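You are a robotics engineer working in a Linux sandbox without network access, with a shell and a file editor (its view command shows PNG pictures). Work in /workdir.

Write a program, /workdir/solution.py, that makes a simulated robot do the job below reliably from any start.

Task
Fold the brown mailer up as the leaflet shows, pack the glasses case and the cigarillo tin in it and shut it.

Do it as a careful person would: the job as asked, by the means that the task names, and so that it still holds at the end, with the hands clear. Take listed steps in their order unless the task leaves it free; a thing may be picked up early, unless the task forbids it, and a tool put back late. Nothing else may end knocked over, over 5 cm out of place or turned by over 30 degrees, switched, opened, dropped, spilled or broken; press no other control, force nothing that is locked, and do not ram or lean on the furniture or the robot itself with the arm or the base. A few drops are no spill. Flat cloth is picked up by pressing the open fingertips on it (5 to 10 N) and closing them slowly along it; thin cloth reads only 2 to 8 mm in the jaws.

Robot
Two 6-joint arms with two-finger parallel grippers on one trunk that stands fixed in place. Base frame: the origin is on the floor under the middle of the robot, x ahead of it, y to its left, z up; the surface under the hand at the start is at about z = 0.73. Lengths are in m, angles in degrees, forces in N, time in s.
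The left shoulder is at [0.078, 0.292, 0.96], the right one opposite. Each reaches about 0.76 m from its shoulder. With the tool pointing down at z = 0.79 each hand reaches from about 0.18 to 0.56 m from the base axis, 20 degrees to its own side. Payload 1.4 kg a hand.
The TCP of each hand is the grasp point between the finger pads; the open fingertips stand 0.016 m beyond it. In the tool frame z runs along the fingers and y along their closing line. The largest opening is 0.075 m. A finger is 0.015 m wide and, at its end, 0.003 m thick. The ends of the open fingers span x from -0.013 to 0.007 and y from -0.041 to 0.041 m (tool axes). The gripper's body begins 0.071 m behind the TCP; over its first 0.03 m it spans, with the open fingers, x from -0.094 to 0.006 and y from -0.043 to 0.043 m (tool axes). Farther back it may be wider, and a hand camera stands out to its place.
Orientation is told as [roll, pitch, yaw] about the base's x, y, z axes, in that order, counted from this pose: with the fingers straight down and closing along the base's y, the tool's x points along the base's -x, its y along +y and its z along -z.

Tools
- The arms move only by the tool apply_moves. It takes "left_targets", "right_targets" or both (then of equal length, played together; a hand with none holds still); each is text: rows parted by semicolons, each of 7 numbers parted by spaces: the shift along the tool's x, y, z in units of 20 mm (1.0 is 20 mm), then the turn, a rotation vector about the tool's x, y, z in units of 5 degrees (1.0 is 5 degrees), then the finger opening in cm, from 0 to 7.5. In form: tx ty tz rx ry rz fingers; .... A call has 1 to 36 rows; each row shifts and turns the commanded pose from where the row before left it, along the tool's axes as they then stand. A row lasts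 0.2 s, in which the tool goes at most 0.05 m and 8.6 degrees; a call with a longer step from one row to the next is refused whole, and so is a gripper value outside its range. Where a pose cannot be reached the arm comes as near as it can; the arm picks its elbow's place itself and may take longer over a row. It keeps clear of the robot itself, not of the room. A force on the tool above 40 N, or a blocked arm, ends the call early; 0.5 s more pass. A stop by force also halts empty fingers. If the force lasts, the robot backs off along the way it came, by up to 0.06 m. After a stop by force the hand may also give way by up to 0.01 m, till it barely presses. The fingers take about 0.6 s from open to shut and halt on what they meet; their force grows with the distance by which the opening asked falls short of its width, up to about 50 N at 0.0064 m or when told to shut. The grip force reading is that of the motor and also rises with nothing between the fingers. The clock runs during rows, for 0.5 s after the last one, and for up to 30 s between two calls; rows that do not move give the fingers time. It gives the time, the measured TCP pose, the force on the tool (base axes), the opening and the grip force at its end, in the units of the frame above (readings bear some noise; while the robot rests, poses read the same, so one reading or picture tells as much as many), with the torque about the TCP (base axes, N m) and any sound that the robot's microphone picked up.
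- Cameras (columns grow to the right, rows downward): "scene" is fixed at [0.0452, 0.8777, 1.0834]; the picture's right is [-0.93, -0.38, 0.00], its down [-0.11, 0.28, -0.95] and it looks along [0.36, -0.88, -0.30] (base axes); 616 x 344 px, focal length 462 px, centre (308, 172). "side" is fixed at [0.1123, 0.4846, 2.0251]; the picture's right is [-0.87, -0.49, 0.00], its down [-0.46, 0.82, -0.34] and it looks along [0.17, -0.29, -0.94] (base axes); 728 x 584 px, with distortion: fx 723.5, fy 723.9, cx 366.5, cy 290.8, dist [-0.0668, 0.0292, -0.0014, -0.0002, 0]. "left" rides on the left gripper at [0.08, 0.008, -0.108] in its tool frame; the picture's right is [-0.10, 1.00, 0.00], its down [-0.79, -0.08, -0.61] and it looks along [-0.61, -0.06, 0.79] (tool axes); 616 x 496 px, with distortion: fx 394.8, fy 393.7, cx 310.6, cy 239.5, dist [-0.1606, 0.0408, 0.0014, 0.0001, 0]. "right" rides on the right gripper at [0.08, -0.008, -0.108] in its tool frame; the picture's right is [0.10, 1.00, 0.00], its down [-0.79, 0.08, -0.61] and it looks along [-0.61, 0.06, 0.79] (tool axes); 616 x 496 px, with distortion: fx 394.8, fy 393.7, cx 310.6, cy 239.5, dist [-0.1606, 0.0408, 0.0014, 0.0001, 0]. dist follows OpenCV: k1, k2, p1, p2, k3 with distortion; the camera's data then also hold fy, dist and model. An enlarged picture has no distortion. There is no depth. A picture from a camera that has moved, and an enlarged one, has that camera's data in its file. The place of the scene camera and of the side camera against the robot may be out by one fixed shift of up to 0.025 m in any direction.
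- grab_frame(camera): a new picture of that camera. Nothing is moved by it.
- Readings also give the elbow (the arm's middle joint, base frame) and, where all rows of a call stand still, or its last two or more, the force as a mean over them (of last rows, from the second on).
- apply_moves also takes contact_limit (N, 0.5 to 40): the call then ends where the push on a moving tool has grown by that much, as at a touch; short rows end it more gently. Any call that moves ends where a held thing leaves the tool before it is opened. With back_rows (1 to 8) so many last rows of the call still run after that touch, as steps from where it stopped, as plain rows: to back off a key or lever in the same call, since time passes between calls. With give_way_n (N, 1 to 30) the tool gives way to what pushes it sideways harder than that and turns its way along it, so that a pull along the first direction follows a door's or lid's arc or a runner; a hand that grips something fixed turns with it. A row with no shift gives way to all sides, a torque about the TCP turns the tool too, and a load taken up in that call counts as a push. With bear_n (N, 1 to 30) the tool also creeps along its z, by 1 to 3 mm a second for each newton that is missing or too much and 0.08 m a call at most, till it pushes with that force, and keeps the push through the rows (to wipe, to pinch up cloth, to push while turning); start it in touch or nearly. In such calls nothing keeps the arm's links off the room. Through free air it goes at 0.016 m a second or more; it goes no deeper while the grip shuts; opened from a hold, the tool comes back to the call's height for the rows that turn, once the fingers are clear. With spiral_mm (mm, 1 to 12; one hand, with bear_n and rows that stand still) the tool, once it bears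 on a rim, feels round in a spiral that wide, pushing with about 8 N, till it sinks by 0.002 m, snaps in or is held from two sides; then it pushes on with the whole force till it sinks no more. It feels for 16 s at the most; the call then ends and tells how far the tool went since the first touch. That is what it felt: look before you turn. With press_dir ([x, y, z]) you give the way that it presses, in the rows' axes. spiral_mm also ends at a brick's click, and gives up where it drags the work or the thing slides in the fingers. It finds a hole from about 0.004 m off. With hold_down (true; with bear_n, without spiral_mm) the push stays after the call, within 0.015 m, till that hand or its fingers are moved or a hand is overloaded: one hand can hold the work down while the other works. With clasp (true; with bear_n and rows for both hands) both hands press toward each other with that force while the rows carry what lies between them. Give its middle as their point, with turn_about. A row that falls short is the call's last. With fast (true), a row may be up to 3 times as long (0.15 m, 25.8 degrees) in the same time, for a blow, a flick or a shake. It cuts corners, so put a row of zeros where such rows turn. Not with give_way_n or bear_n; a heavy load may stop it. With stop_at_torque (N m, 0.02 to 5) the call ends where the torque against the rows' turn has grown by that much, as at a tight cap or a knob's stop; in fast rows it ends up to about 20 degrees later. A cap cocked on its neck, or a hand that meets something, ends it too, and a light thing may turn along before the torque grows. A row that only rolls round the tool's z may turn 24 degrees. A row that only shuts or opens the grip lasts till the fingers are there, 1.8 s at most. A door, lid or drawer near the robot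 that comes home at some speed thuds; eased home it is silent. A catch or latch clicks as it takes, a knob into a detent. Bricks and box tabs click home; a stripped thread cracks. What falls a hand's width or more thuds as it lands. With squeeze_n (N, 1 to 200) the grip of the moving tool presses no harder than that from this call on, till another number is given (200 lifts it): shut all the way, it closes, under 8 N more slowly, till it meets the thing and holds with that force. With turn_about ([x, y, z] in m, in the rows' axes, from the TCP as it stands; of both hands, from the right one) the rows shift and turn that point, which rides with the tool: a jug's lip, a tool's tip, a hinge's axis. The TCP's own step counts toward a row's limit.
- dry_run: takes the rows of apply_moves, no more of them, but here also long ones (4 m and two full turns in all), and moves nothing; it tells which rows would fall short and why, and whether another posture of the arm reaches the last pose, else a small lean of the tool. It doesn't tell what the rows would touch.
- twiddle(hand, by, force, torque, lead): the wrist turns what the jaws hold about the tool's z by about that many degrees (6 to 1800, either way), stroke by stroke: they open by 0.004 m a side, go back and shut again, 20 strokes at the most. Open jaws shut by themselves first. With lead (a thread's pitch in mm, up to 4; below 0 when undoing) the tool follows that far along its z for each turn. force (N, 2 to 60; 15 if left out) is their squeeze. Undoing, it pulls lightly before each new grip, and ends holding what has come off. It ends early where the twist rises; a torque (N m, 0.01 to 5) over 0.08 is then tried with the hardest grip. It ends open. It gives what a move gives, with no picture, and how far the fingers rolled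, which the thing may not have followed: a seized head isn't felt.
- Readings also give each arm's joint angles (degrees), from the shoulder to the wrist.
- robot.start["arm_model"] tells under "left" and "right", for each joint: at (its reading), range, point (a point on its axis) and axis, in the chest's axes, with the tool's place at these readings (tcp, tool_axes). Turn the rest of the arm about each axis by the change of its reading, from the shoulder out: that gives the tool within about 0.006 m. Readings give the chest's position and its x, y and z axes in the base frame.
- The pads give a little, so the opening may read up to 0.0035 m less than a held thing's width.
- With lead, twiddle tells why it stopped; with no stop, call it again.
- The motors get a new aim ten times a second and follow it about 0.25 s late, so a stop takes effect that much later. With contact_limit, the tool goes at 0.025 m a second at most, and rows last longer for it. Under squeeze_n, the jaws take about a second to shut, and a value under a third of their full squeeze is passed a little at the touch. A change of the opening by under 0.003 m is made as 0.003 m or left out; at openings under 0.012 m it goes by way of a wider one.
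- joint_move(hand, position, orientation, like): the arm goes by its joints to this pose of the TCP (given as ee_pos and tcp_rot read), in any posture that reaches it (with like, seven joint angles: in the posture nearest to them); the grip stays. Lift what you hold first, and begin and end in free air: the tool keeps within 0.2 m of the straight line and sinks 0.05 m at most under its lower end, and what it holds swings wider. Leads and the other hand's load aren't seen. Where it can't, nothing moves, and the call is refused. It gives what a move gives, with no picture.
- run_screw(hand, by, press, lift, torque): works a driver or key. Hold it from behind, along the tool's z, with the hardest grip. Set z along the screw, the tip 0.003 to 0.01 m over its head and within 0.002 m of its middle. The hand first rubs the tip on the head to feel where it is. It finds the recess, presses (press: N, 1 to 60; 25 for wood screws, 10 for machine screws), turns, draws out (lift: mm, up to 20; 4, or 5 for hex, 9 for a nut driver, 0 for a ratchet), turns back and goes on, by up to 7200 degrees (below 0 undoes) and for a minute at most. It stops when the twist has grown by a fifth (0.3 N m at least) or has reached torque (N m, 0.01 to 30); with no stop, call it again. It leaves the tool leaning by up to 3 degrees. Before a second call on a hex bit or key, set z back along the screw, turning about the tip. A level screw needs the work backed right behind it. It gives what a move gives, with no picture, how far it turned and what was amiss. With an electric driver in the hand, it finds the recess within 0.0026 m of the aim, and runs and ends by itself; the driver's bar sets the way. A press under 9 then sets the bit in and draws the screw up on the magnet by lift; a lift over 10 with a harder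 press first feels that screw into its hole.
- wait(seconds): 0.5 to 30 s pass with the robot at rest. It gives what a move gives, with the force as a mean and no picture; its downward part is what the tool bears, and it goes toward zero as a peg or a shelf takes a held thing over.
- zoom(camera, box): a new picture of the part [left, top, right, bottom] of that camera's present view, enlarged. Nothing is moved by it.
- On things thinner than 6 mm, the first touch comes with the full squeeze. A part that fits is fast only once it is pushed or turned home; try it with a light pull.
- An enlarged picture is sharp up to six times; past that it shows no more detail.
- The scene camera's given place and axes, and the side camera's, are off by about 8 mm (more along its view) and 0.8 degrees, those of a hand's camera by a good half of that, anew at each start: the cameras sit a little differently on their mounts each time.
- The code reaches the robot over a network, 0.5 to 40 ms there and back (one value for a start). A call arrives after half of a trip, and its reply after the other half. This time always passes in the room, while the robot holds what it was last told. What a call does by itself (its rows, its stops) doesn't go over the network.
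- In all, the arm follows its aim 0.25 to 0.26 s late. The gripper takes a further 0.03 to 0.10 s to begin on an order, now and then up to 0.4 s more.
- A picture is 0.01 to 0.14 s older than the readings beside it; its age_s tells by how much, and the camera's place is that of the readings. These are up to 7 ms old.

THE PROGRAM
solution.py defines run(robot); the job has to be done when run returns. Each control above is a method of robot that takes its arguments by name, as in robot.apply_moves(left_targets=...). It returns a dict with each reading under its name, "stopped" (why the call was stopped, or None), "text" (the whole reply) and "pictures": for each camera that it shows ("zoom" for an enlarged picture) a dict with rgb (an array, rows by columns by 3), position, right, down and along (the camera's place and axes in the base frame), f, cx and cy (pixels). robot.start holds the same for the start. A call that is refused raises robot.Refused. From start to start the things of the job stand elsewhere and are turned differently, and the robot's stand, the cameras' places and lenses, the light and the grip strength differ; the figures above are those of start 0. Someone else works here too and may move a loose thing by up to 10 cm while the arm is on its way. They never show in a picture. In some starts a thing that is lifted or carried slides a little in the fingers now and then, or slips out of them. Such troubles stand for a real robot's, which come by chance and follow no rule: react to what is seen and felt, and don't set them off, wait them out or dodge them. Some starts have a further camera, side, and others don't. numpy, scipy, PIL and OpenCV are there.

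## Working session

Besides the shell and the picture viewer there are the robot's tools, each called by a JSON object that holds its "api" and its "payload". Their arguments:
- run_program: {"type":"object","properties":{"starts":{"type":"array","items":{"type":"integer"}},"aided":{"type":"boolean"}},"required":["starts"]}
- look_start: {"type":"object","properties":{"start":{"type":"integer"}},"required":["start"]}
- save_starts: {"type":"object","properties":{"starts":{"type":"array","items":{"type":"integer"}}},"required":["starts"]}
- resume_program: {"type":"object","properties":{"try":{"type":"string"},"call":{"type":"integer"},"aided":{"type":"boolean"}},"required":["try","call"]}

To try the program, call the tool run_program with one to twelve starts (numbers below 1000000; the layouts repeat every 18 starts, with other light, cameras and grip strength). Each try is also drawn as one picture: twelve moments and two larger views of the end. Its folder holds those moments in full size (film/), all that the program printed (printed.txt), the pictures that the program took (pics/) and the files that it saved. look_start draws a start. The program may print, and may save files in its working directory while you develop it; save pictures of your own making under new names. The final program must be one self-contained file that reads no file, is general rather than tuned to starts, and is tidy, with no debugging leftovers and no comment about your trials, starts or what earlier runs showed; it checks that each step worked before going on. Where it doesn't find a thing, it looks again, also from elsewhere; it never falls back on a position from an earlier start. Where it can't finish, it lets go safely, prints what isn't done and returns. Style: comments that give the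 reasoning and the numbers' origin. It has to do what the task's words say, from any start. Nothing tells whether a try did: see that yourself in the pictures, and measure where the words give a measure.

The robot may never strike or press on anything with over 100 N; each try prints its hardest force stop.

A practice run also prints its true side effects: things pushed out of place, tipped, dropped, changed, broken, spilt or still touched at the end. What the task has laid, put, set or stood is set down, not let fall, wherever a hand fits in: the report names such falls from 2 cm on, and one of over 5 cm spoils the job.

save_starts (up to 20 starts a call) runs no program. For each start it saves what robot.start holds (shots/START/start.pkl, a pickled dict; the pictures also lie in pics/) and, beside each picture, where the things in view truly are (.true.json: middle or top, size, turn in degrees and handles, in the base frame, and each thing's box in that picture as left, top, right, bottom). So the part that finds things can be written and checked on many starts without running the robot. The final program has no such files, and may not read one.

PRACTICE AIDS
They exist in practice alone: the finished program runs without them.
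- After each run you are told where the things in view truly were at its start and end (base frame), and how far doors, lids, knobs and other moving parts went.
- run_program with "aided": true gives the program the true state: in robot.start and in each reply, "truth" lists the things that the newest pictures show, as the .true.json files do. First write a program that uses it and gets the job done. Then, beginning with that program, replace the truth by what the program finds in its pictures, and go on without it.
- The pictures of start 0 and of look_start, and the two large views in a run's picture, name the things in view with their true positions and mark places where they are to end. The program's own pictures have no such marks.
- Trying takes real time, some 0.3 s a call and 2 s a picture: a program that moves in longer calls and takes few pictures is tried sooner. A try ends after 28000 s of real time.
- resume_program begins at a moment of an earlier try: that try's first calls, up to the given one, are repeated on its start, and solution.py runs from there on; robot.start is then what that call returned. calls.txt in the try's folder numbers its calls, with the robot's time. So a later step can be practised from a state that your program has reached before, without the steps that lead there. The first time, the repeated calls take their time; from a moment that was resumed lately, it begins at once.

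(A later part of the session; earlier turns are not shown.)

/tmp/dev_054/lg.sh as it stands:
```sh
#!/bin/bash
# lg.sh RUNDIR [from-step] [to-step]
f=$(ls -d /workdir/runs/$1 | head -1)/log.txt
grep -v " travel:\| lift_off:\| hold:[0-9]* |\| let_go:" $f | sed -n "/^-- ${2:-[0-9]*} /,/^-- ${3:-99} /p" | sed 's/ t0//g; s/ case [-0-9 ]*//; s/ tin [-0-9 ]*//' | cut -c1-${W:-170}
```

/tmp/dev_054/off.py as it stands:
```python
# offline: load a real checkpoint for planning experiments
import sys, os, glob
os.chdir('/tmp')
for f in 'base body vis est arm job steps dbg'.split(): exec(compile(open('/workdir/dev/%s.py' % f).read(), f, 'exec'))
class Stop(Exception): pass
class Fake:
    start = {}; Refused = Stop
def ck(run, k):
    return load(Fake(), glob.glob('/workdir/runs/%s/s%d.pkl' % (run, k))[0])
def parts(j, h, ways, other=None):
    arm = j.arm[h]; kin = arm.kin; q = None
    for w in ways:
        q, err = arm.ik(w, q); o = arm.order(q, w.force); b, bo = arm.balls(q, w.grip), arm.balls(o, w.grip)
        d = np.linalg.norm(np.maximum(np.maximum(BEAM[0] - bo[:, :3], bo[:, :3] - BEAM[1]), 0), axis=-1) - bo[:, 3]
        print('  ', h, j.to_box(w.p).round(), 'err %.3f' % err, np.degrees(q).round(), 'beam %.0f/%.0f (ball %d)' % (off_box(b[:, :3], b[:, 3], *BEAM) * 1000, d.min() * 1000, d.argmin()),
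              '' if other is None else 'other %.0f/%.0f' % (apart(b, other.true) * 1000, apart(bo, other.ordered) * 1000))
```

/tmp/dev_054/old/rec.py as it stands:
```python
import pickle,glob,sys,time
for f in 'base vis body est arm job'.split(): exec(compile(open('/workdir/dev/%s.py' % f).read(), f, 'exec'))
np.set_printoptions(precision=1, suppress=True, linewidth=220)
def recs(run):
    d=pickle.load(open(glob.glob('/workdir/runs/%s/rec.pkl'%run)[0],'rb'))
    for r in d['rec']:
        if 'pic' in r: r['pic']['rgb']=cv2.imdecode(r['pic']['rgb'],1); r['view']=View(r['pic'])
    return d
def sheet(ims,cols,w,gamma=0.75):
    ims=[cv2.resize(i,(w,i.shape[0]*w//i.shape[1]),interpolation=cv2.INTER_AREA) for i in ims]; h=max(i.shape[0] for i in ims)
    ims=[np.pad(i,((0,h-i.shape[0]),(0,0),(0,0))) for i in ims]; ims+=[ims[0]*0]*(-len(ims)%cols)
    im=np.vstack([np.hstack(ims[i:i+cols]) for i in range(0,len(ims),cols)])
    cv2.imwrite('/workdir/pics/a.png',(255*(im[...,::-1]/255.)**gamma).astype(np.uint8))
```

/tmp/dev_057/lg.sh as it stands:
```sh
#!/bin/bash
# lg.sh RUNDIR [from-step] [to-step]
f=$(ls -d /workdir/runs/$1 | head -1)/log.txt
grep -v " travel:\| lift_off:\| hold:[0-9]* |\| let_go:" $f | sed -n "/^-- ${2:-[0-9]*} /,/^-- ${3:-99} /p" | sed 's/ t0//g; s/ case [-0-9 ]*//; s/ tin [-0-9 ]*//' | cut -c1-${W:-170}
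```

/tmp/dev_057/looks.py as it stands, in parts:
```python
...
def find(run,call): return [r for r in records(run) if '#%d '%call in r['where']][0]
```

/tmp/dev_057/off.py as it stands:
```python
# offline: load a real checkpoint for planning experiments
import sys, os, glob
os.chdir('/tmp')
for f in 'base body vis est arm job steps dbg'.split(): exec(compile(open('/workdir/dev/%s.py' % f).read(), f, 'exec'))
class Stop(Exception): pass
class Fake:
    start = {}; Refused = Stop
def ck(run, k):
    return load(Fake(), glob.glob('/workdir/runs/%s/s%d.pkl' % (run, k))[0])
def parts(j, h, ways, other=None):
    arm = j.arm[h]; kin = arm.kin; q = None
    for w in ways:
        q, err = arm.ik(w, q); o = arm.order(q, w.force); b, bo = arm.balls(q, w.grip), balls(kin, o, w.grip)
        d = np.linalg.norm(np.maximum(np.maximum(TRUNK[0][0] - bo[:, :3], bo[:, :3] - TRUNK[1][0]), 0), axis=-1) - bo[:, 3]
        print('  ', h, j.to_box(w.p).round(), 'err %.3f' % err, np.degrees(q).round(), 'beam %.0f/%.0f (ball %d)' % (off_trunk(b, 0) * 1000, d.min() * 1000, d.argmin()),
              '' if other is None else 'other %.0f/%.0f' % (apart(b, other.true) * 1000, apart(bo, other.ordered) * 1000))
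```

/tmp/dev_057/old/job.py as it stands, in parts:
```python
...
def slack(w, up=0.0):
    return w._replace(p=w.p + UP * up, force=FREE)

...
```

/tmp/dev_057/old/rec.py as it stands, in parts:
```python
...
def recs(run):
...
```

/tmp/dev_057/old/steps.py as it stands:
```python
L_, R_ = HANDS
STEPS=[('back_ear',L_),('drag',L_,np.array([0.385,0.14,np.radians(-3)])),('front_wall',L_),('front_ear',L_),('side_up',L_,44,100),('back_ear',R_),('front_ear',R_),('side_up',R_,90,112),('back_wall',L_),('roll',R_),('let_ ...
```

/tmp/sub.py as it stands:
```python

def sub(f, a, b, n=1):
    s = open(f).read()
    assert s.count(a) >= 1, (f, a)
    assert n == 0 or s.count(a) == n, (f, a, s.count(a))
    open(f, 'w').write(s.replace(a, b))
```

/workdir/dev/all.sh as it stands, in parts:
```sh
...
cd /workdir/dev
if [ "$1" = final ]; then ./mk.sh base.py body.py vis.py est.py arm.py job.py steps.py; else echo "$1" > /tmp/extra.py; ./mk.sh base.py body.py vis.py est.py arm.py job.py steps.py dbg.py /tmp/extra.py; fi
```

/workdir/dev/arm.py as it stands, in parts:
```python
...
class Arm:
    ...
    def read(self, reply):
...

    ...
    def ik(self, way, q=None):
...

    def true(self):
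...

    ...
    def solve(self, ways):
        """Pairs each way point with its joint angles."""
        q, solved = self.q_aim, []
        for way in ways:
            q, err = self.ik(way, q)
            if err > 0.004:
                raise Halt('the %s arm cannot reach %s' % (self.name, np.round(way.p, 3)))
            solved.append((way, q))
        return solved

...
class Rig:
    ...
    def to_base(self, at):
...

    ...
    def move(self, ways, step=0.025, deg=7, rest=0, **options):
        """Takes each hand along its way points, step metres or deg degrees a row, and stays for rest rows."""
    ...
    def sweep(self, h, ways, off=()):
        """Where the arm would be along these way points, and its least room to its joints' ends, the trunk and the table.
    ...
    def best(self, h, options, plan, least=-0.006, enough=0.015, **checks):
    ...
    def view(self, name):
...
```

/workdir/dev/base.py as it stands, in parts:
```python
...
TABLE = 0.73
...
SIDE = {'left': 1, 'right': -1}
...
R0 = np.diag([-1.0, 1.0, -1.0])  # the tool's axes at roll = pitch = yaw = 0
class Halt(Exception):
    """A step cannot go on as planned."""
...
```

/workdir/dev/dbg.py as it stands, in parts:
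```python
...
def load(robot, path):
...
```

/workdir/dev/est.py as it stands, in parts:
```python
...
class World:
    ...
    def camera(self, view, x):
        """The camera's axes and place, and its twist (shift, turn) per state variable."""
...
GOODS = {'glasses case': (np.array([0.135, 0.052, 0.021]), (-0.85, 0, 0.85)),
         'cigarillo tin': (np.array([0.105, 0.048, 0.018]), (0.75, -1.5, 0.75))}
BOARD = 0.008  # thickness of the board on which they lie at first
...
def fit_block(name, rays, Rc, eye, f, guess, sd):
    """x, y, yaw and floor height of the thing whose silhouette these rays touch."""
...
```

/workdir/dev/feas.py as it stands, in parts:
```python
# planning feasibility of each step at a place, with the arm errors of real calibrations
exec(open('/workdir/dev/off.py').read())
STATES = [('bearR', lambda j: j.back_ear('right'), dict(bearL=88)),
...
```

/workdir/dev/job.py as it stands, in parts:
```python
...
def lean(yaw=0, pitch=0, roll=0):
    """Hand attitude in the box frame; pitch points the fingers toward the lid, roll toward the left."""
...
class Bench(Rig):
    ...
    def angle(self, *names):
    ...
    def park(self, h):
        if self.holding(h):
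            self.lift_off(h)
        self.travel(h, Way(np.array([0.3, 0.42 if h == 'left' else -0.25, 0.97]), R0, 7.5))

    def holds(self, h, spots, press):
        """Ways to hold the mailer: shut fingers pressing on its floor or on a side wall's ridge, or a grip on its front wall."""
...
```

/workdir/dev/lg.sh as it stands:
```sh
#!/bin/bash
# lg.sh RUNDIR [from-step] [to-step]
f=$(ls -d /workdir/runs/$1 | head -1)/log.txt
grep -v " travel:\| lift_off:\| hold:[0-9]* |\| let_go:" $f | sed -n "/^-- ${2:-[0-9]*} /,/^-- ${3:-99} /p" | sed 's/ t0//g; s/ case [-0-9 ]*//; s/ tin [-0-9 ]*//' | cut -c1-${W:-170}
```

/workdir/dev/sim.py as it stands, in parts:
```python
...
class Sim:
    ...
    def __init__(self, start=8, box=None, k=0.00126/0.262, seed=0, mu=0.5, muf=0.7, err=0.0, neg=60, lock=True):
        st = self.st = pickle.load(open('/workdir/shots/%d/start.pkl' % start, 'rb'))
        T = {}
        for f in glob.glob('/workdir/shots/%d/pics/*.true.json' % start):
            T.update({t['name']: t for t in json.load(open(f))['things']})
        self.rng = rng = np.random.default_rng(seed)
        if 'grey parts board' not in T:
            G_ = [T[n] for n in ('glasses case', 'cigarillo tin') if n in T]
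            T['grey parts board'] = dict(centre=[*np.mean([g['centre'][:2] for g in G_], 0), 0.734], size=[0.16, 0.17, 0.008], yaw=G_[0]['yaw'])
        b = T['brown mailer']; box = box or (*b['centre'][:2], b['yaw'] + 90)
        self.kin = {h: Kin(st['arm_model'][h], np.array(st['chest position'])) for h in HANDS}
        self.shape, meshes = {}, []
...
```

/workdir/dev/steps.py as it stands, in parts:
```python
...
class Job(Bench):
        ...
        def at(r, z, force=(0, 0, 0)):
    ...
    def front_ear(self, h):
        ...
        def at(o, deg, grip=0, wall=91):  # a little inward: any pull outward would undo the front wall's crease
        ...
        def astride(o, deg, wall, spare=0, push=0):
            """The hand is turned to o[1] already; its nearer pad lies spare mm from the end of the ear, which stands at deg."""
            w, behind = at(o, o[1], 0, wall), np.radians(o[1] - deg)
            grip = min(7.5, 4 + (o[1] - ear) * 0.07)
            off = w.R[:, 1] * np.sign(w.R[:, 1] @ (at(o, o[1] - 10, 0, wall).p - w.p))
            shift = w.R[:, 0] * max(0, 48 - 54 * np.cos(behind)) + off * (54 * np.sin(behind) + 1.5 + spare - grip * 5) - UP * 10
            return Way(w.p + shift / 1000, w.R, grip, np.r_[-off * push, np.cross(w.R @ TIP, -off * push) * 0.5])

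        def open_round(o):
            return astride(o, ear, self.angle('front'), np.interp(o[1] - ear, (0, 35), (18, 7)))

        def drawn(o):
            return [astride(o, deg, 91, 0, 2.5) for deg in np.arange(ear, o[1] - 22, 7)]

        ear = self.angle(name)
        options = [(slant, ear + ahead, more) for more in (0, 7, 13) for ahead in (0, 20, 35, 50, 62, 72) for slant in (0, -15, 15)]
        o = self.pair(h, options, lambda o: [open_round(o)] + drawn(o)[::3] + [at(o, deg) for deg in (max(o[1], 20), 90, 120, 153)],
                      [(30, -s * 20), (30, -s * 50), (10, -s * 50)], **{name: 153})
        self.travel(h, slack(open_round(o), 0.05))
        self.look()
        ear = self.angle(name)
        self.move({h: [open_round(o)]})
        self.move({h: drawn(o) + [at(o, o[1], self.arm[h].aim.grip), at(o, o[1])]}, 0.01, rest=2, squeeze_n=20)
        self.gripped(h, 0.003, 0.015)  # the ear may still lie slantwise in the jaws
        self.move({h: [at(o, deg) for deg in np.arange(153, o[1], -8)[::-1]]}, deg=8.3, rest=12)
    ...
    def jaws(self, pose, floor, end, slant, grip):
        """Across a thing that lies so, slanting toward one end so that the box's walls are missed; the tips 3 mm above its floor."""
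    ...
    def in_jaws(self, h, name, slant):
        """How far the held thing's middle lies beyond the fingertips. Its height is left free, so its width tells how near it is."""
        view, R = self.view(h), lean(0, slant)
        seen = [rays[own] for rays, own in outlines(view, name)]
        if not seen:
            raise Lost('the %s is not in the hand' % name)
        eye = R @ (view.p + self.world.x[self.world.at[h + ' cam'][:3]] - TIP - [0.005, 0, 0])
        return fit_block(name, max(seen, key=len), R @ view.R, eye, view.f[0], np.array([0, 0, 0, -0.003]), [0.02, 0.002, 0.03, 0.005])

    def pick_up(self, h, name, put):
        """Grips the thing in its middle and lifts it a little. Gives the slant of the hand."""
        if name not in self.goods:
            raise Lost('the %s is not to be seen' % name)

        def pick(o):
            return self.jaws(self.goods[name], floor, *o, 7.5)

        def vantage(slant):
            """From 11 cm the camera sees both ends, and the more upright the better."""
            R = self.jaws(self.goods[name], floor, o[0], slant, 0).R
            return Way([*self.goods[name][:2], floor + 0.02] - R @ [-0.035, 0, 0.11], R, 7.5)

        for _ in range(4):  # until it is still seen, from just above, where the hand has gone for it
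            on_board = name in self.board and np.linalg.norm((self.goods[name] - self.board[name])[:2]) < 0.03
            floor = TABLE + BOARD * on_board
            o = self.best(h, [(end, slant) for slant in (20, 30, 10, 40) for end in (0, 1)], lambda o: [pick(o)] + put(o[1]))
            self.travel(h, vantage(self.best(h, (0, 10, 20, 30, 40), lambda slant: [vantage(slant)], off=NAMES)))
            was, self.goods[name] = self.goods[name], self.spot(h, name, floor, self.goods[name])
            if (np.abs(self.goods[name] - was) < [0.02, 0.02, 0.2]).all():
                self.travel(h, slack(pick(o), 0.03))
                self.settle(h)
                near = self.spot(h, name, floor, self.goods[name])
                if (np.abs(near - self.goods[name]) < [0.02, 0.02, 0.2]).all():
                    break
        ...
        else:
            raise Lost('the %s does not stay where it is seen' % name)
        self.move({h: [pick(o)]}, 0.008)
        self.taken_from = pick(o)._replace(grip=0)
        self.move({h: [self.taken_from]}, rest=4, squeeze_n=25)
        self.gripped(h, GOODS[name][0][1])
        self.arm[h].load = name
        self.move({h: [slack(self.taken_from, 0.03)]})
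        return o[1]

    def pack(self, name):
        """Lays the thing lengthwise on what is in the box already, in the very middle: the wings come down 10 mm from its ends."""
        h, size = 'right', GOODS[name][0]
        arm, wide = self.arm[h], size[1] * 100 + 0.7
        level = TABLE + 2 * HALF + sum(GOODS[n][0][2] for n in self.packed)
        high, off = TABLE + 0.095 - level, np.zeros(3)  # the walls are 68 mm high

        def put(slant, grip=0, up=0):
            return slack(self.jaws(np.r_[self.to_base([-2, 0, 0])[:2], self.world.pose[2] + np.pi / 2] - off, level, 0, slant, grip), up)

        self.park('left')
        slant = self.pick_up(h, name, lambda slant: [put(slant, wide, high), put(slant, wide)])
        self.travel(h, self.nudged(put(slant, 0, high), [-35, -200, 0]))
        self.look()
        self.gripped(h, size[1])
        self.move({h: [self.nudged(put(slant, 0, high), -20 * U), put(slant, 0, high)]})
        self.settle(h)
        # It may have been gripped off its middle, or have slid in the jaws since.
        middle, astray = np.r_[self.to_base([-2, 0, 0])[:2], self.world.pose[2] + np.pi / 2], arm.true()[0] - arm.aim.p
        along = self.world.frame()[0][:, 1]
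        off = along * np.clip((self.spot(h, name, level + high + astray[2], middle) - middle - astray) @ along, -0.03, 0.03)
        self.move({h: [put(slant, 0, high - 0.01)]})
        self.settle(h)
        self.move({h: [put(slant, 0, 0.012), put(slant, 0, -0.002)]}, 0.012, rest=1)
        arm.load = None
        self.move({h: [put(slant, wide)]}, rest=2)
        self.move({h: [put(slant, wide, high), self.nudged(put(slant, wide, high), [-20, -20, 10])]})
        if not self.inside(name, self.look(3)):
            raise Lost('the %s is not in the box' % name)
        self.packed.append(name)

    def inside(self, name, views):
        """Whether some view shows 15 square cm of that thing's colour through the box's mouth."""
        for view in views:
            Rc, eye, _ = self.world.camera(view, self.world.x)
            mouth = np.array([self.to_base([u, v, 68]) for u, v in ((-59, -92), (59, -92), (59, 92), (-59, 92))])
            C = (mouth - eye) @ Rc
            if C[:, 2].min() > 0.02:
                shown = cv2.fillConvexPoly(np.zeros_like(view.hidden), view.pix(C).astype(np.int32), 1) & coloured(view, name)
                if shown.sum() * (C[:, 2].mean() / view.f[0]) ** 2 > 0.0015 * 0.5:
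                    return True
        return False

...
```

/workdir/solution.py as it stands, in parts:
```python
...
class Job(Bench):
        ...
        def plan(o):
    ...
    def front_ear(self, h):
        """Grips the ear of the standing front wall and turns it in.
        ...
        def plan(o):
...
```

```bash
cd /workdir; for s in 6 14 7; do sed -n '/^-- 10 /,/^-- 12 /p' runs/058_start$s/log.txt | grep "LOOK" | cut -c1-110; done; cat dev/rec.py | head -30
```

```text
517.8 #354 hold:1254 0.4s LOOK m0.91 box [ 0.1 -0.3  0.3] topL+5 
525.3 #359 roll:1640 0.4s LOOK m0.86 box [-0.5  0.6 -0.3] topL+5 
541.9 #369 roll:1651 0.4s LOOK m0.89 box [-0.7  0.3  0.3]  
568.8 #385 pack:1730 0.5s LOOK m0.95 box [ 0.2  4.  -0. ]  
584.3 #401 pack:1744 0.5s LOOK m0.96 box [0.2 0.3 0.2]  
440.7 #291 hold:1254 0.5s LOOK m0.90 box [0.4 2.6 0.2] topL+6 bearL-3 
448.1 #296 roll:1640 0.7s LOOK m0.74 box [-0.7  5.2  0.1] topL+6 bearL-3 
469.2 #309 roll:1651 0.4s LOOK m0.85 box [0.1 4.3 1.2]  
496.9 #325 pack:1730 0.4s LOOK m0.83 box [0.6 6.6 0.2]  
513.6 #343 recover:1925 0.4s LOOK m0.94 box [0.9 1.4 0.6]  
540.0 #361 recover:1925 0.5s LOOK m0.96 box [0.7 2.3 0.5]  
476.9 #308 hold:1254 0.4s LOOK m0.84 box [-1.9  0.2 -0.2]  
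484.6 #313 roll:1640 0.8s LOOK m0.70 box [-0.9  0.8 -0. ]  
508.7 #328 roll:1651 0.4s LOOK m0.82 box [-2.   1.3 -0.2]  
532.7 #343 pack:1730 0.8s LOOK m0.79 box [-1.3  2.3  0.2]  
548.9 #360 pack:1744 0.8s LOOK m0.79 box [-1.6  1.   0.1]  
import pickle,glob,sys,time
for f in 'base body vis est arm'.split(): exec(compile(open('/workdir/dev/%s.py' % f).read(), f, 'exec'))
np.set_printoptions(precision=1, suppress=True, linewidth=220)
def sheet(ims,cols,w,gamma=0.75):
    ims=[cv2.resize(i,(w,i.shape[0]*w//i.shape[1]),interpolation=cv2.INTER_AREA) for i in ims]; h=max(i.shape[0] for i in ims)
    ims=[np.pad(i,((0,h-i.shape[0]),(0,0),(0,0))) for i in ims]; ims+=[ims[0]*0]*(-len(ims)%cols)
    im=np.vstack([np.hstack(ims[i:i+cols]) for i in range(0,len(ims),cols)])
    cv2.imwrite('/workdir/pics/a.png',(255*(np.clip(im[...,::-1],0,255)/255.)**gamma).astype(np.uint8))
def overlay(W,v,x=None,text=''):
    im=v.rgb.copy(); im[v.hidden>0]=im[v.hidden>0]*0.7+[0,0,50]; im=np.clip(im,0,255).astype(np.uint8)
    e=W.edges(v,W.x if x is None else x)
    for p,k in zip(e.px,e.kind): cv2.circle(im,(int(p[0]*16),int(p[1]*16)),24,[(0,255,0),(255,0,255),(0,255,255)][k],-1,cv2.LINE_AA,4)
    cv2.putText(im,text,(4,22),0,0.8,(255,255,0),2)
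    return im
import copy
def pnp(W,v):
    """camera pose relative to the box from this picture alone -> fingertip place (mm, box frame) and tool rotation in box frame"""
    Rc,eye,_=W.camera(v,W.x); u=copy.copy(v); u.name='scene'; u.R,u.p=Rc,eye
    x=W.x.copy(); x[W.at['scene']]=0; P=np.eye(len(x))*1e-12; P[W.at['scene'],W.at['scene']]=0.03**2
    x,P=W.fit([u],x,x,P,(6,4,3,3)); R2,e2,_=W.camera(u,x); Rb,c=W.frame()
    Rt=R2@(rotmat(W.x[W.at[v.name+' cam'][3:]])@v.R).T
    return (e2+R2@v.R.T@(APEX*[1,0,1]-v.p-W.x[W.at[v.name+' cam'][:3]])-c)@Rb*1000, Rb.T@Rt
def tip(W,v,x):
    x=x.copy(); p,R=W.kin[v.name].fk(v.q+v.bend+W.basis(v.name,v.q)@x)[:2]; Rb,c=W.frame(x)
    return (p+x[W.at[v.name+' base']]+R@(APEX*[1,0,1])-c)@Rb*1000, Rb.T@R
```

```bash
cd /workdir/dev; cat > /tmp/e6.py <<'EOF'
exec(open('/tmp/sub.py').read())
sub('steps.py','''        """How far the held thing's middle lies beyond the fingertips. Its height is left free, so its width tells how near it is."""''','''        """How far the held thing has slid away from the camera. Its height is left free, so its width tells how near it is."""''')
sub('steps.py','''        return fit_block(name, max(seen, key=len), R @ view.R, eye, view.f[0], np.array([0, 0, 0, -0.003]), [0.02, 0.002, 0.03, 0.005])''',
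'''        meant = np.array([0.002, 0, 0, -0.003])
        slid = fit_block(name, max(seen, key=len), R @ view.R, eye, view.f[0], meant, [0.02, 0.002, 0.03, 0.005])[0] - meant[0]
        return np.clip(slid, -0.04, 0.04) if abs(slid) > 0.008 else 0  # less is within the error of this measure''')
s=open('steps.py').read()
a=s.index("        # It may have been gripped off its middle"); b=s.index("        self.move({h: [put(slant, 0, high - 0.01)]})")
s=s[:a]+"        off = self.in_jaws(h, name, slant)\n"+s[b:]
s=s.replace("high, off = TABLE + 0.095 - level, np.zeros(3)  #","high, off = TABLE + 0.095 - level, 0  #")
s=s.replace("np.r_[self.to_base([-2, 0, 0])[:2], self.world.pose[2] + np.pi / 2] - off, level","np.r_[self.to_base([-2, -1000 * off, 0])[:2], self.world.pose[2] + np.pi / 2], level")
open('steps.py','w').write(s)
sub('job.py',"0.97]), R0, 7.5))\n\n    def holds","0.97]), lean(-SIDE[h] * 55), 7.5))  # facing the mailer\n\n    def holds")
EOF
python3 /tmp/e6.py; cat > /tmp/g4.py <<'EOF'
exec(open('/workdir/dev/off.py').read())
import json
j=ck('058_start0',11); W=j.world; S=(0,10,20,30,40)
def f(ways): return '%4.0f'%max(-99,j.sweep('right',ways).spare*1000)
for pose in ((.378,.17,0),(.378,.17,5),(.39,.19,0),(.378,.14,0),(.378,.11,0),(.378,.17,-8)):
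    W.x[W.at['box']]=[pose[0],pose[1],np.radians(pose[2])]
    print('put',pose,*[f([slack(j.jaws(np.r_[j.to_base([-2,0,0])[:2],W.pose[2]+np.pi/2],TABLE+.003,0,s,5),up) for up in (0,.092)]) for s in S])
for k in range(18):
    T={}
    for p in glob.glob('/workdir/shots/%d/pics/*.true.json'%k):
        d=json.load(open(p)); d=d if isinstance(d,list) else d.get('things',d)
        for t in d: T[t['name']]=t
    out=''
    for n in GOODS:
        if n not in T: continue
        pose=np.r_[T[n]['centre'][:2],np.radians(T[n]['yaw'])]
        out+=' | %s '%(pose*[1000,1000,57.3]).round().astype(int)+''.join('%4.0f'%max(-99,*[j.sweep('right',[j.jaws(pose,TABLE+BOARD,e,s,7.5)]).spare*1000 for e in (0,1)]) for s in S)
    print(k,re.sub(r'\[ *|\]','',out))
EOF
python3 /tmp/g4.py
```

```text
put (0.378, 0.17, 0)  -99  -99  -99   55   34
put (0.378, 0.17, 5)  -99  -99  -99   48   34
put (0.39, 0.19, 0)  -99  -99  -99    7   34
put (0.378, 0.14, 0)  -99  -99   31   60   34
put (0.378, 0.11, 0)  -99  -99   58   60   34
put (0.378, 0.17, -8)  -99  -99  -99   60   34
0  | 310 -233   -9   42  19  -0 -16 -28 | 324 -147   -9   57  34  14  -2 -13
1  | 345 -119   66   95  96  88  65  39 | 265 -83  66   37  32  26  21  16
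2  | 405 -208 -117   91  96  88  65  39 | 483 -248 -117   67  88  88  65  39
3  | 507 -205  166   42  82  88  65  39 | 485 -290  166   59  96  88  65  39
4  | 486 -202  176   53  92  88  65  39 | 479 -290  176   61  96  88  65  39
5  | 565 -232  145  -99  34  81  65  39 | 514 -304  145   45  81  88  65  39
6  | 458 -284  150   73  96  88  65  39 | 413 -360  150   86  96  88  65  39
7  | 420 -219  -93   92  84  75  65  39 | 508 -224  -93   61  70  70  63  39
8  | 537 -331   76   49  57  62  59  39 | 452 -310   76   85  78  70  61  39
9  | 397 -123 -107   83  96  88  65  39 | 481 -149 -107   57  81  88  65  39
10  | 433 -188 -106   82  96  88  65  39 | 518 -212 -106   49  69  85  65  39
11  | 404 -417  -29   83  96  88  65  39 | 446 -340  -29   75  96  88  65  39
12  | 588 -322  140  -99 -99  60  65  39 | 532 -390  140  -17  69  88  65  39
13  | 464 -255   45   71  96  88  65  39 | 402 -193   45   87  96  88  65  39
14  | 541 -220  153  -99  64  88  65  39 | 501 -298  153   52  88  88  65  39
15  | 514 -192   47   37  76  88  65  39 | 449 -133   47   62  96  88  65  39
16  | 584 -177  116  -99 -99 -99   4  18 | 505 -216  116   60  72  81  65  39
17  | 438 -151 -149   68  96  88  65  39 | 483 -226 -149   58  94  88  65  39
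```

```bash
cd /workdir/dev; for s in 9 1; do sed -n '/^-- 7 /,/^-- 8 /p' ../runs/058_start$s/log.txt | grep "front_ear:\|option\|TROU\|place" | head -6 | cut -c1-130; done; grep -n "" /workdir/solution.py | sed -n '1483,1490p' | cut -c1-140; cat > /tmp/g5.py <<'EOF'
exec(open('/workdir/dev/off.py').read())
j=ck('058_start9',7)
def pair(h, options, plan, *a, **k):
    o=[o for o in options if o[0]==15 and o[2]==7][-2]; print(o); parts(j,h,plan(o)[:4]); j.o=o
    at=[c.cell_contents for c in plan.__closure__ if getattr(c.cell_contents,'__name__','')=='at'][0]
    parts(j,h,[at(o,d) for d in range(int(o[1]),154,12)])
    raise Stop
j.pair=pair
try: j.front_ear('right')
except Stop: pass
EOF
python3 /tmp/g5.py | cut -c1-80
```

```text
   option (15, np.float64(50.38859863285608), 7)
299.0 #190 front_ear:1513 0.4s LOOK m0.97 box [-1.1  2.   0.2]  
300.8 #191 front_ear:1515 |  | r [-56 -124 25] e[1 -3 -2] g75 F[-1 0 1]
300.8 #191 front_ear:1516 |  | r [-56 -124 25] e[1 -3 -2] g75 F[-1 0 1]
300.8 #191 TROUBLE the right arm cannot reach [0.4 0.1 0.8]
   option (15, np.float64(51.15486308113922), 7)
   place [345. 260.   8.]
   option (15, np.float64(48.625588714914116), 7)
357.6 #240 front_ear:1513 0.4s LOOK m0.90 box [-0.4  2.7  0.3]  
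359.5 #241 front_ear:1515 |  | r [-58 -124 21] e[-1 -2 -6] g75 F[0 0 1]
359.5 #241 front_ear:1516 |  | r [-58 -124 21] e[-1 -2 -6] g75 F[0 0 1]
359.5 #241 TROUBLE the right arm cannot reach [0.3 0.1 0.8]
1483:
1484:    def front_ear(self, h):
1485:        """Grips the ear of the standing front wall and turns it in.
1486:
1487:        An option is (slant, how far the hand is turned at first, further slant that it takes on to reach the end)."""
1488:        s, name = SIDE[h], 'fear' + LETTER[h]
1489:
1490:        def at(o, deg, grip=0, wall=91):  # a little inward: any pull outward would undo the front wall's crease
(15, np.float64(50.38859863285608), 7)
   right [ -62. -119.   42.] err 0.000 [ 58.  63.  56.  62. 107.  99.] beam 55/6
   right [ -54. -113.   42.] err 0.000 [ 56.  68.  45.  69. 104.  98.] beam 68/9
   right [ -35. -114.   46.] err 0.000 [ 54.  73.  35.  74. 104.  96.] beam 88/8
   right [ -30. -118.   57.] err 0.000 [ 54.  72.  35.  75. 104.  95.] beam 93/8
   right [ -30. -119.   57.] err 0.000 [ 54.  72.  35.  75. 104.  95.] beam 93/8
   right [ -26. -112.   57.] err 0.000 [ 54.  73.  32.  73. 106.  83.] beam 81/8
   right [ -24. -105.   57.] err 0.000 [ 55.  73.  33.  69. 107.  72.] beam 71/8
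   right [-23. -97.  57.] err 0.000 [ 56.  71.  37.  63. 107.  60.] beam 64/73 (
   right [-24. -90.  57.] err 0.000 [ 56.  68.  43.  55. 106.  48.] beam 62/68 (
   right [-25. -83.  57.] err 0.000 [ 57.  67.  45.  51. 103.  36.] beam 65/70 (
   right [-29. -77.  57.] err 0.000 [57. 67. 46. 48. 99. 25.] beam 73/77 (ball 4
   right [-33. -71.  57.] err 0.000 [57. 67. 47. 46. 95. 14.] beam 84/87 (ball 4
   right [-39. -66.  57.] err 0.000 [57. 66. 47. 45. 90.  3.] beam 99/98 (ball 5
```

```bash
cd /workdir/dev; cat > /tmp/e7.py <<'EOF'
exec(open('/tmp/sub.py').read())
sub('steps.py','drawn(o)[::3]','drawn(o)[::-3]')
s=open('steps.py').read()
a=s.index("    def pick_up(self"); b=s.index("    def inside(self")
new=s[a:b]
new=new.replace('"""Grips the thing in its middle and lifts it a little. Gives the slant of the hand."""','''"""Grips the thing in its middle and lifts it a little. Gives the hand's slant, and the slant that it needs at the box.

        The two differ only where the trunk leaves no other way; the thing then levels itself as it is set down."""''')
new=new.replace("return self.jaws(self.goods[name], floor, *o, 7.5)","return self.jaws(self.goods[name], floor, o[0], o[1], 7.5)")
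new=new.replace("o = self.best(h, [(end, slant) for slant in (20, 30, 10, 40) for end in (0, 1)], lambda o: [pick(o)] + put(o[1]))",
 "options = [(end, slant - less, slant) for less in (0, 8, 15) for slant in (22, 27, 32, 40) for end in (0, 1)]\n            o = self.best(h, options, lambda o: [pick(o)] + put(o[2]), enough=0.008)")
new=new.replace("        return o[1]\n","        return o[1:]\n")
new=new.replace("        slant = self.pick_up(h, name, lambda slant: [put(slant, wide, high), put(slant, wide)])\n",
"        gripped_at, slant = self.pick_up(h, name, lambda slant: [put(slant, wide, high), put(slant, wide)])\n        droop = size[0] / 2 * np.sin(np.radians(slant - gripped_at))\n        high += droop\n")
new=new.replace("self.in_jaws(h, name, slant)","self.in_jaws(h, name, gripped_at)")
new=new.replace('''        self.move({h: [put(slant, 0, 0.012), put(slant, 0, -0.002)]}, 0.012, rest=1)
        arm.load = None
''','''        self.move({h: [put(slant, 0, 0.012 + droop)]}, 0.012)
        if (arm.true()[0] - arm.aim.p)[2] > 0.015:
            raise Halt('the %s does not go into the box' % name)
        arm.load = None
        self.move({h: [put(slant, 0, -0.002)]}, 0.008, rest=1, squeeze_n=8)
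''')
open('steps.py','w').write(s[:a]+new+s[b:])
EOF
python3 /tmp/e7.py; python3 /tmp/f1.py 058_start9 058_start1 058_start11 058_start0 | cut -c1-230; for s in 4 6; do sed -n '/^-- 16 /,/TROUBLE/p' ../runs/058_start$s/log.txt | grep "shut:\|option\|STOP" | sed 's/ t0//g; s/ case [-0-9 ]*//; s/ tin [-0-9 ]*//' | cut -c1-150; done; for s in 7 10 15 17; do echo == $s; sed -n '/^-- 16 /,$p' ../runs/058_start$s/log.txt | grep "shut:\|option\|STOP" | sed 's/ t0//g; s/ case [-0-9 ]*//; s/ tin [-0-9 ]*//' | cut -c1-150 | head -5; done
```

```text
058_start9 0.5s [380. 240.  -2.] | bearR 15 | front 5 | fearL 15 (0,0,0) | sideL 15 | fearR 15 (15,62,7) | sideR 15 | back 15
058_start1 0.5s [350. 270.  -2.] | bearR 15 | front 4 | fearL 15 (0,0,0) | sideL 15 | DRAG [345. 260.   8.] fearR 13 (15,50,7) 5s | sideR 15 | back 15
058_start11 0.5s [330. 170.  -2.] | bearR 15 | DRAG [330. 220. -16.] front 5 5s | fearL 15 (15,0,0) | sideL 15 | DRAG [330. 170.  -2.] fearR 8 (0,62,7) 3s | sideR 15 | back 9
058_start0 0.5s [360. 200.  -2.] | bearR 15 | front 5 | fearL 15 (0,0,0) | sideL 15 | fearR 15 (15,62,0) | sideR 15 | back 15
   option (20, 0)
687.5 #449 shut:1869 0.5s LOOK m0.97 box [-0.1 -1.  -0. ] wingR-3 flap-3 
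691.9 #450 shut:1871 | lid=9 flap=115 | l [30 -20 160] e[-2 4 1] g51 F[-6 1 8]
693.8 #451 shut:1872 | lid=10 | l [25 -20 159] e[5 3 3] g42 F[-6 2 9]
701.0 #452 shut:1874 | back=90 topL=90 lid=63 flap=104 | l [-18 -22 90] e[23 2 16] g75 F[-4 1 21]
703.4 #453 shut:1875 | back=91 lid=47 flap=72tin 376 152 763 2 | l [-35 -22 122] e[6 1 -2] g75 F[1 0 -2]
703.4 #456 shut:1876 4.2s LOOK m0.92 box [-0.1 -1.2 -0.1]  
   option (20, 0)
743.7 #504 shut:1869 0.4s LOOK m0.96 box [ 0.6  0.7 -0.4]  
748.0 #505 shut:1871 | lid=8 flap=115 | l [35 -23 162] e[2 0 2] g53 F[-6 1 9]
750.0 #506 shut:1872 | lid=12 | l [25 -24 159] e[3 0 3] g40 F[-6 2 8]
757.2 #507 shut:1874 | back=91 lid=70 flap=104 wingR=88tin 377 122 779 6 t30 | l [-25 -26 85] e[16 -2 11] g75 F[-4 2 20]
759.5 #508 shut:1875 | topR=81 innerR=98 lid=49 flap=70 | l [-36 -25 120] e[5 -1 -5] g75 F[1 0 -2]
759.5 #511 shut:1876 4.2s LOOK m0.92 box [ 0.4  0.1 -0.5] wingR+10 
== 7
   option (20, 0)
713.4 #465 shut:1869 0.4s LOOK m0.88 box [-1.4 -0.3 -0.4]  
717.6 #466 shut:1871 | back=90 lid=8 flap=115 | l [37 -22 162] e[1 1 1] g52 F[-6 2 8]
719.6 #467 shut:1872 | lid=11 | l [31 -22 160] e[6 1 3] g41 F[-5 1 8]
726.7 #468 shut:1874 | topL=88 lid=92 flap=88 box 376 172 1tin 373 172 763 -1 | l [-54 -18 76] e[-13 6 1] g75 F[-3 1 14]
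== 10
   option (30, 0)
728.9 #496 shut:1869 0.4s LOOK m0.97 box [0.5 0.  0.2]  
733.7 #497 shut:1871 | lid=9 flap=115| l [30 -23 161] e[-3 1 1] g50 F[-6 1 8]
735.6 #498 shut:1872 | lid=14 | l [22 -22 158] e[0 1 1] g40 F[-5 1 10]
742.8 #499 shut:1874 | lid=92 flap=88 box 373 165 0tin 369 169 763 -1 | l [-55 -15 75] e[-14 8 0] g75 F[-3 2 15]
== 15
   option (30, 0)
694.0 #462 shut:1869 0.4s LOOK m0.94 box [ 0.1  0.2 -0.5] wingL+7 wingR-4 
698.2 #463 shut:1871 | back=90 lid=9 flap=115 | l [30 -22 160] e[-4 2 0] g52 F[-6 1 8]
700.2 #464 shut:1872 | back=89 lid=11 | l [26 -22 159] e[4 2 3] g43 F[-5 1 9]
707.3 #465 shut:1874 | back=91 lid=92 flap=88 wingR=91 box 363 170 0tin 362 138 763 180 | l [-52 -17 77] e[-11 7 1] g74 F[-3 1 15]
== 17
   option (20, 0)
711.1 #479 shut:1869 0.4s LOOK m0.91 box [ 0.   0.8 -0.3] wingR-3 wingL-4 
715.3 #480 shut:1871 | back=90 bearR=90 lid=10 flap=115 | l [31 -24 159] e[-3 0 -1] g51 F[-5 2 8]
717.3 #481 shut:1872 | lid=14 | l [21 -24 155] e[-1 -1 -2] g40 F[-5 0 8]
   STOP stopped in row 28 (left hand): the force on the tool passed its limit at 40 N (the readings are from after the stop); the commanded pose is no
```

```bash
cd /workdir/dev; cat > /tmp/g5.py <<'EOF'
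exec(open('/workdir/dev/looks.py').read()); exec(open('/workdir/dev/off.py').read())
j=ck('058_start9',7); r=find('058_start9',190); print(j.world.pose, j.angle('fearR'))
def pair(h, options, plan, *a, **k):
    o=[o for o in options if o[0]==15 and o[2]==7][-2]; parts(j,h,plan(o)[1:2]); return o
def look(*a,**k): j.world.x=r['post'][0].copy(); print(j.world.pose*1000, j.angle('fearR'), j.angle('front'))
n=[0]
def move(ways,*a,**k):
    n[0]+=1
    if n[0]==2: parts(j,'right',ways['right']); raise Stop
j.pair=pair; j.look=look; j.move=move; j.travel=lambda *a:0
try: j.front_ear('right')
except Stop: pass
EOF
python3 /tmp/g5.py | cut -c1-80
```

```text
[ 0.4  0.2 -0. ] -11.611401367143921
   right [ -22. -110.   47.] err 0.001 [ 53.  82.  16.  83. 104.  95.] beam 100/
[384.9 245.  -30.9] -11.070504549491096 87.93038772920333
   right [ -54. -114.   42.] err 0.000 [ 56.  70.  43.  70. 104.  98.] beam 70/9
   right [ -47. -114.   43.] err 0.000 [ 56.  71.  40.  71. 104.  97.] beam 76/8
   right [ -41. -114.   45.] err 0.000 [ 55.  72.  37.  73. 104.  97.] beam 83/8
   right [ -34. -113.   46.] err 0.000 [ 54.  75.  32.  76. 104.  96.] beam 89/7
   right [ -28. -112.   47.] err 0.000 [ 54.  79.  23.  80. 104.  96.] beam 95/6
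   right [ -22. -109.   47.] err 0.004 [ 54.  90.   2.  88. 104.  95.] beam 100/
   right [ -30. -118.   57.] err 0.288 [ 54. 118.   2.  88. 104.  95.] beam 136/
   right [ -30. -118.   57.] err 0.288 [ 54. 118.   2.  88. 104.  95.] beam 136/
```

```bash
cd /workdir/dev; cat > /tmp/e8.py <<'EOF'
exec(open('/tmp/sub.py').read())
sub('steps.py','''        def at(o, deg, grip=0, wall=91):  # a little inward: any pull outward would undo the front wall's crease
            slant = o[0] + np.interp(deg - o[1], (0, 50), (0, o[2]))
''','''        def at(o, deg, grip=0, wall=91, lag=0):  # a little inward: any pull outward would undo the front wall's crease
            slant = o[0] + np.interp(deg - lag - ear, (7, 45), (0, o[2]))
''')
sub('steps.py','''            w, behind = at(o, o[1], 0, wall), np.radians(o[1] - deg)''','''            w, behind = at(o, o[1], 0, wall, o[1] - deg), np.radians(o[1] - deg)''')
sub('steps.py','''np.sign(w.R[:, 1] @ (at(o, o[1] - 10, 0, wall).p - w.p))''','''np.sign(w.R[:, 1] @ (at(o, o[1] - 10, 0, wall, o[1] - 10 - deg).p - w.p))''')
sub('steps.py','''for deg in np.arange(ear, o[1] - 22, 7)]''','''for deg in np.arange(o[1] - 26, ear - 4, -7)[::-1]]''')
sub('arm.py','''            q, err = self.ik(way, q)
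            if err > 0.004:''','''            q, err = self.ik(way, q)
            if err > 0.001:  # from a stretched elbow the search may go astray
                q, err = min((q, err), self.ik(way), key=lambda k: k[1])
            if err > 0.004:''')
EOF
python3 /tmp/e8.py; sed -i 's/    W.x\[W.at\[.box.\]\] = j.place$/    W.x[W.at["box"]] = j.place + [.005, .004, 0]/' /tmp/f1.py; python3 /tmp/f1.py 058_start9 058_start1 058_start11 058_start0 | cut -c1-230; W=150 ./lg.sh 058_start11 9 10 | head -22;  W=150 ./lg.sh 058_start12 10 11 | grep -B3 -A1 STOP
```

```text
058_start9 0.5s [380. 240.  -2.] | bearR 15 | front 5 | fearL 15 (0,0,0) | sideL 15 | DRAG [380. 240.   8.] fearR 15 (15,72,13) 6s | sideR 15 | back 15
058_start1 0.5s [350. 270.  -2.] | bearR 15 | front 5 | fearL 15 (0,0,0) | sideL 15 | HALT fearR -6 6s | sideR 15 | back 15
058_start11 0.5s [330. 170.  -2.] | bearR 15 | DRAG [330. 220. -16.] front 5 5s | fearL 15 (15,0,0) | sideL 15 | DRAG [330. 170.  -2.] fearR 8 (0,62,7) 3s | sideR 15 | back 9
058_start0 0.5s [360. 200.  -2.] | bearR 15 | front 5 | fearL 15 (0,0,0) | sideL 15 | fearR 15 (15,62,0) | sideR 15 | back 15
-- 9 raise the back wall and roll the right side #282
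   hold right [-18. -27.   5.] [  2. -22.  58.]
434.6 #288 hold:1254 0.4s LOOK m0.88 box [2.  0.5 0.5] topR-3 topL+5 
   option 20
441.1 #293 back_wall:1561 0.4s LOOK m0.94 box [1.9 0.2 0.6] topR-3 topL+4 
442.8 #294 back_wall:1563 |  | l [93 97 26] e[-3 2 -3] g30 F[0 -1 1]
444.5 #295 back_wall:1564 | bearL=89 | l [96 96 26] e[0 1 -3] g2 F[0 -1 3]
447.5 #296 back_wall:1576 | front=81 back=27 box 332 201 4 | l [77 97 40] e[-2 2 -3] g2 F[0 2 5]
450.0 #297 back_wall:1583 | front=85 back=8 bearL=86 | l [96 96 32] e[4 1 -1] g30 F[-2 -1 1]
450.0 #300 back_wall:1584 1.0s LOOK m0.94 box [2.  1.2 1. ] topR-3 topL+4 
   option 20
452.1 #301 back_wall:1563 |  | l [100 96 33] e[8 1 0] g30 F[-2 -1 0]
453.4 #302 back_wall:1564 | bearL=89 | l [94 95 31] e[2 0 -1] g2 F[-3 0 1]
456.3 #303 back_wall:1576 | back=36 box 332 201 5 | l [76 93 45] e[2 -2 0] g2 F[-1 1 6]
458.9 #304 back_wall:1583 | back=11 bearL=86 | l [90 96 35] e[2 1 -2] g30 F[-2 0 0]
458.9 #307 back_wall:1584 1.1s LOOK m0.92 box [2.  1.4 0. ] topR-3 topL+4 
   option 20
460.9 #308 back_wall:1563 |  | l [100 95 35] e[9 0 1] g30 F[-3 0 1]
462.2 #309 back_wall:1564 | bearL=89 | l [93 95 33] e[3 0 -1] g2 F[-2 -1 0]
465.2 #310 back_wall:1576 | back=39 | l [73 93 46] e[2 -2 1] g2 F[1 0 5]
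467.7 #311 back_wall:1583 | back=13 bearL=86 | l [88 96 37] e[2 1 -1] g30 F[-2 -1 0]
467.7 #314 back_wall:1584 1.0s LOOK m0.89 box [1.6 1.4 0.2] topR-4 topL+4 
   option (15, 40)
452.7 #300 roll:1640 0.8s LOOK m0.77 box [-1.  -0.8  0.4]  
460.9 #301 roll:1643 | innerL=65 topL=96 outerL=90 bearL=90 fearL=90 | l [11 87 27] e[-17 -1 -6] g24 F[-9 1 15]
   STOP stopped in row 1 (right hand): the force on the tool passed its limit at 40 N (the readings are from after the stop); the commanded pose is no
461.5 #302 press_home:1594 | innerL=96 topL=74 box 381 183 6 | l [14 88 28] e[0 0 0] g16 F[0 3 1]
```

```bash
cd /workdir/dev; W=150 ./lg.sh 058_start11 9 10 | sed -n '23,36p'; sed -n '/^-- 8 /,/^-- 9 /p' ../runs/058_start11/log.txt | tail -3 | cut -c1-140; sed -n '/^-- 9 /,/option/p' ../runs/058_start11/log.txt | cut -c1-140; for s in 1 6 10 11; do grep -B9 "did not come up" ../runs/058_start$s/log.txt | grep -v "travel\|LOOK\|^--$" | sed 's/ t0//g' | cut -c1-135 | grep "raise_edge" | tail -4; echo; done
```

```text
   option 20
469.6 #315 back_wall:1563 |  | l [98 96 35] e[8 1 0] g30 F[-1 1 0]
471.0 #316 back_wall:1564 | bearL=89 | l [91 95 34] e[1 0 -2] g2 F[-2 0 1]
473.9 #317 back_wall:1576 | back=41 | l [72 94 45] e[1 -1 -1] g2 F[-1 0 6]
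476.4 #318 back_wall:1583 | back=15 bearL=86 | l [89 96 38] e[4 1 -1] g30 F[-2 0 1]
476.4 #321 back_wall:1584 1.1s LOOK m0.88 box [1.6 1.1 0.2] topR-4 topL+4 
   hold right [ 13. -21.   6.] [ 21. -43. -15.]
490.0 #327 hold:1254 0.8s LOOK m0.42 box [1.6 1.1 1.2] front+4 topR-3 topL+4 
490.0 #327 TROUBLE the mailer is not where it was
   best 0.0
502.5 #332 survey:1139 | outerR=38 | l [18 127 294] e[4 -1 -1] g0 F[0 1 0] r [-26 -316 296] e[1 5 1] g0 F[-2 -1 -2]
504.2 #335 survey:1139 |  | l [-63 136 222] e[-1 2 -2] g0 F[0 1 1] r [-102 -312 222] e[1 2 -2] g0 F[1 0 0]
   hold right [ 13. -21.   6.] [ 21. -43. -15.]
519.0 #343 hold:1254 0.8s LOOK m0.18 box [ -12.  -132.3   15.7] front+6 back-18 outerR+6 topR-24 topL+4 
421.9 #279 side_up:1545 | innerR=11 outerR=48 fearR=85 topR=50 | r [-4 -106 163] e[1 1 -3] g31 F[0 0 -1] l [13 31 2] e[-1 1 -1] g0 F[-1 2 22
421.9 #282 side_up:1547 2.2s LOOK m0.93 box [ 2.  -0.5  0.7] topR-4 topL+5 
-- 9 raise the back wall and roll the right side #282
-- 9 raise the back wall and roll the right side #282
426.6 #283 lift_off:1212 |  box 334 199 3 t0 | l [18 30 41] e[4 0 -2] g0 F[0 0 -1]
   hold right [-18. -27.   5.] [  2. -22.  58.]
430.3 #284 travel:1028 |  | l [-21 222 221] e[1 -1 -3] g75 F[-1 0 -2]
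434.6 #285 travel:1028 |  | r [-20 -29 32] e[-2 -2 -3] g0 F[-2 -4 1]
434.6 #288 hold:1254 0.4s LOOK m0.88 box [2.  0.5 0.5] topR-3 topL+5 
437.6 #289 hold:1262 |  | r [-20 -26 6] e[-2 1 1] g0 F[0 0 22]
   option 20
162.4 #114 raise_edge:1405 |  | l [-92 56 7] e[5 3 1] g75 F[-1 -1 5]
163.6 #115 raise_edge:1408 |  | l [-90 55 7] e[0 2 0] g75 F[-6 0 2]
167.1 #116 raise_edge:1409 |  box 354 271 -4 | l [-18 73 64] e[48 19 5] g75 F[-1 0 -1] r [25 -4 6] e[-3 -6 0] g0 F[4 -2 22]
168.9 #117 raise_edge:1410 |  | l [-103 48 46] e[-4 -5 -1] g75 F[1 0 0] r [26 -4 6] e[-2 -6 1] g0 F[0 -4 22]

348.9 #236 raise_edge:1405 |  | r [-8 -208 5] e[-3 -1 0] g75 F[2 -1 10]
350.1 #237 raise_edge:1408 |  | r [-8 -200 5] e[-3 1 0] g75 F[-2 -6 2]
353.7 #238 raise_edge:1409 |  | r [1 -139 69] e[6 17 0] g75 F[-3 -3 1] l [10 30 3] e[-4 0 -1] g0 F[-1 2 23]
355.8 #239 raise_edge:1410 |  | r [-6 -213 44] e[-1 -3 -1] g75 F[2 3 0] l [10 30 3] e[-4 0 -1] g0 F[0 3 23]

240.6 #161 raise_edge:1405 |  | l [-3 208 4] e[2 1 0] g75 F[0 1 7]
241.7 #162 raise_edge:1408 |  | l [-3 206 3] e[2 5 -1] g75 F[3 5 6]
245.3 #163 raise_edge:1409 |  | l [-10 139 64] e[-5 -17 -4] g75 F[1 1 -1] r [13 -34 3] e[0 -3 0] g0 F[0 -5 21]
247.4 #164 raise_edge:1410 |  | l [-7 213 45] e[-2 3 0] g75 F[-2 -2 2] r [14 -35 3] e[0 -4 -1] g0 F[0 -3 22]

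183.9 #128 raise_edge:1405 |  | l [-95 55 9] e[1 1 2] g75 F[0 2 10]
185.1 #129 raise_edge:1408 |  | l [-89 52 10] e[1 -1 2] g75 F[-7 -1 2]
188.6 #130 raise_edge:1409 |  box 331 181 -17 | l [-16 72 66] e[49 19 5] g75 F[0 1 -2] r [30 -4 3] e[-2 -2 -1] g0 F[5 -1 20]
190.3 #131 raise_edge:1410 |  | l [-101 51 47] e[-2 -2 0] g75 F[1 0 1] r [31 -3 4] e[-1 -1 0] g0 F[1 -1 20]
```

```bash
cd /workdir/runs; for s in 6 10 12 15; do echo == $s; grep "press_home:1598\|SOUND" 058_start$s/log.txt | sed 's/ t0//g; s/ box [-0-9 ]*//; s/^[0-9.]* #[0-9]* press_home:1598 |//; s/inner[LR]=[0-9]*//; s/ e\[[^]]*\]//; s/\(front\|back\|bear.\)=[0-9]*//g; s/   SOUND.*/CLICK/' | tr -s ' ' | tr '\n' ';' | cut -c1-900; echo; done
```

```text
== 6
 | r [26 -91 31] g9 F[-4 0 7]; | r [26 -91 31] g9 F[-5 -1 9]; | r [26 -91 32] g9 F[-5 -1 13]; topR=78 | r [27 -90 32] g9 F[-7 -3 19]; | r [27 -90 33] g9 F[-8 -2 22]; topR=79 | r [28 -90 32] g9 F[-9 -2 27];CLICK;CLICK; topL=88 | l [22 94 20] g9 F[-12 0 19];

== 10
 topR=77 | r [25 -92 30] g9 F[-5 -2 7];CLICK; topR=80 | r [28 -92 27] g10 F[-2 -1 7]; | r [30 -92 25] g10 F[-3 0 7]; | r [30 -92 26] g9 F[-4 -1 15]; topR=84 | r [31 -92 26] g9 F[-4 -1 21]; topL=74 | l [25 93 26] g9 F[-11 1 18]; | l [27 93 26] g9 F[-13 3 20]; | l [28 93 27] g9 F[-16 3 25];CLICK; topL=80 | l [27 93 22] g10 F[-4 1 6]; | l [28 93 22] g10 F[-6 1 12]; topL=84 | l [28 93 22] g10 F[-11 1 20];

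== 12
 | r [26 -90 30] g9 F[-4 -1 8]; | r [27 -91 30] g9 F[-5 -2 12]; | r [27 -91 30] g9 F[-6 -3 14]; | r [28 -91 31] g9 F[-7 -3 18]; | r [29 -91 31] g9 F[-8 -3 23]; topR=77 | r [29 -92 30] g9 F[-8 -4 27];CLICK; | r [30 -92 29] g9 F[-3 -1 5]; | r [30 -92 29] g9 F[-6 -3 9]; | r [31 -92 30] g9 F[-5 -2 13]; | r [31 -91 30] g9 F[-6 -3 17]; | r [32 -91 30] g9 F[-7 -3 22];CLICK; | l [25 95 26] g9 F[-9 0 18]; | l [26 95 27] g9 F[-12 1 21];

== 15
 | r [24 -90 30] g9 F[-6 0 8]; | r [24 -90 30] g9 F[-5 -1 8]; | r [24 -89 30] g9 F[-6 -2 11]; | r [25 -89 30] g9 F[-6 -2 17]; | r [25 -87 30] g9 F[-8 -1 22]; topR=71 | r [25 -87 30] g9 F[-10 -1 26]; | r [28 -91 29] g9 F[-2 0 7]; | r [28 -91 29] g8 F[-4 -4 8]; | r [29 -90 29] g8 F[-6 -3 11]; | r [29 -89 29] g8 F[-5 -1 15]; | r [29 -89 29] g8 F[-6 -2 20]; | r [28 -88 29] g9 F[-7 -2 25]; | r [29 -91 28] g9 F[-3 0 5]; | r [29 -91 28] g9 F[-3 -3 6]; | r [29 -91 28] g9 F[-4 -1 10]; | r [29 -90 28] g9 F[-5 -1 16]; | r [29 -89 28] g9 F[-6 -2 20];CLICK; topR=84 | r [28 -89 25] g10 F[-3 -1 23];CLICK; topL=81 | l [27 91 24] g10 F[-6 0 7]; | l [27 91 24] g10 F[-8 0 15]; topL=86 | l [28 91 23] g10 F[-10 1 18]; topL=89 | l [28 91 23] g10 F[-10 0 24];
```

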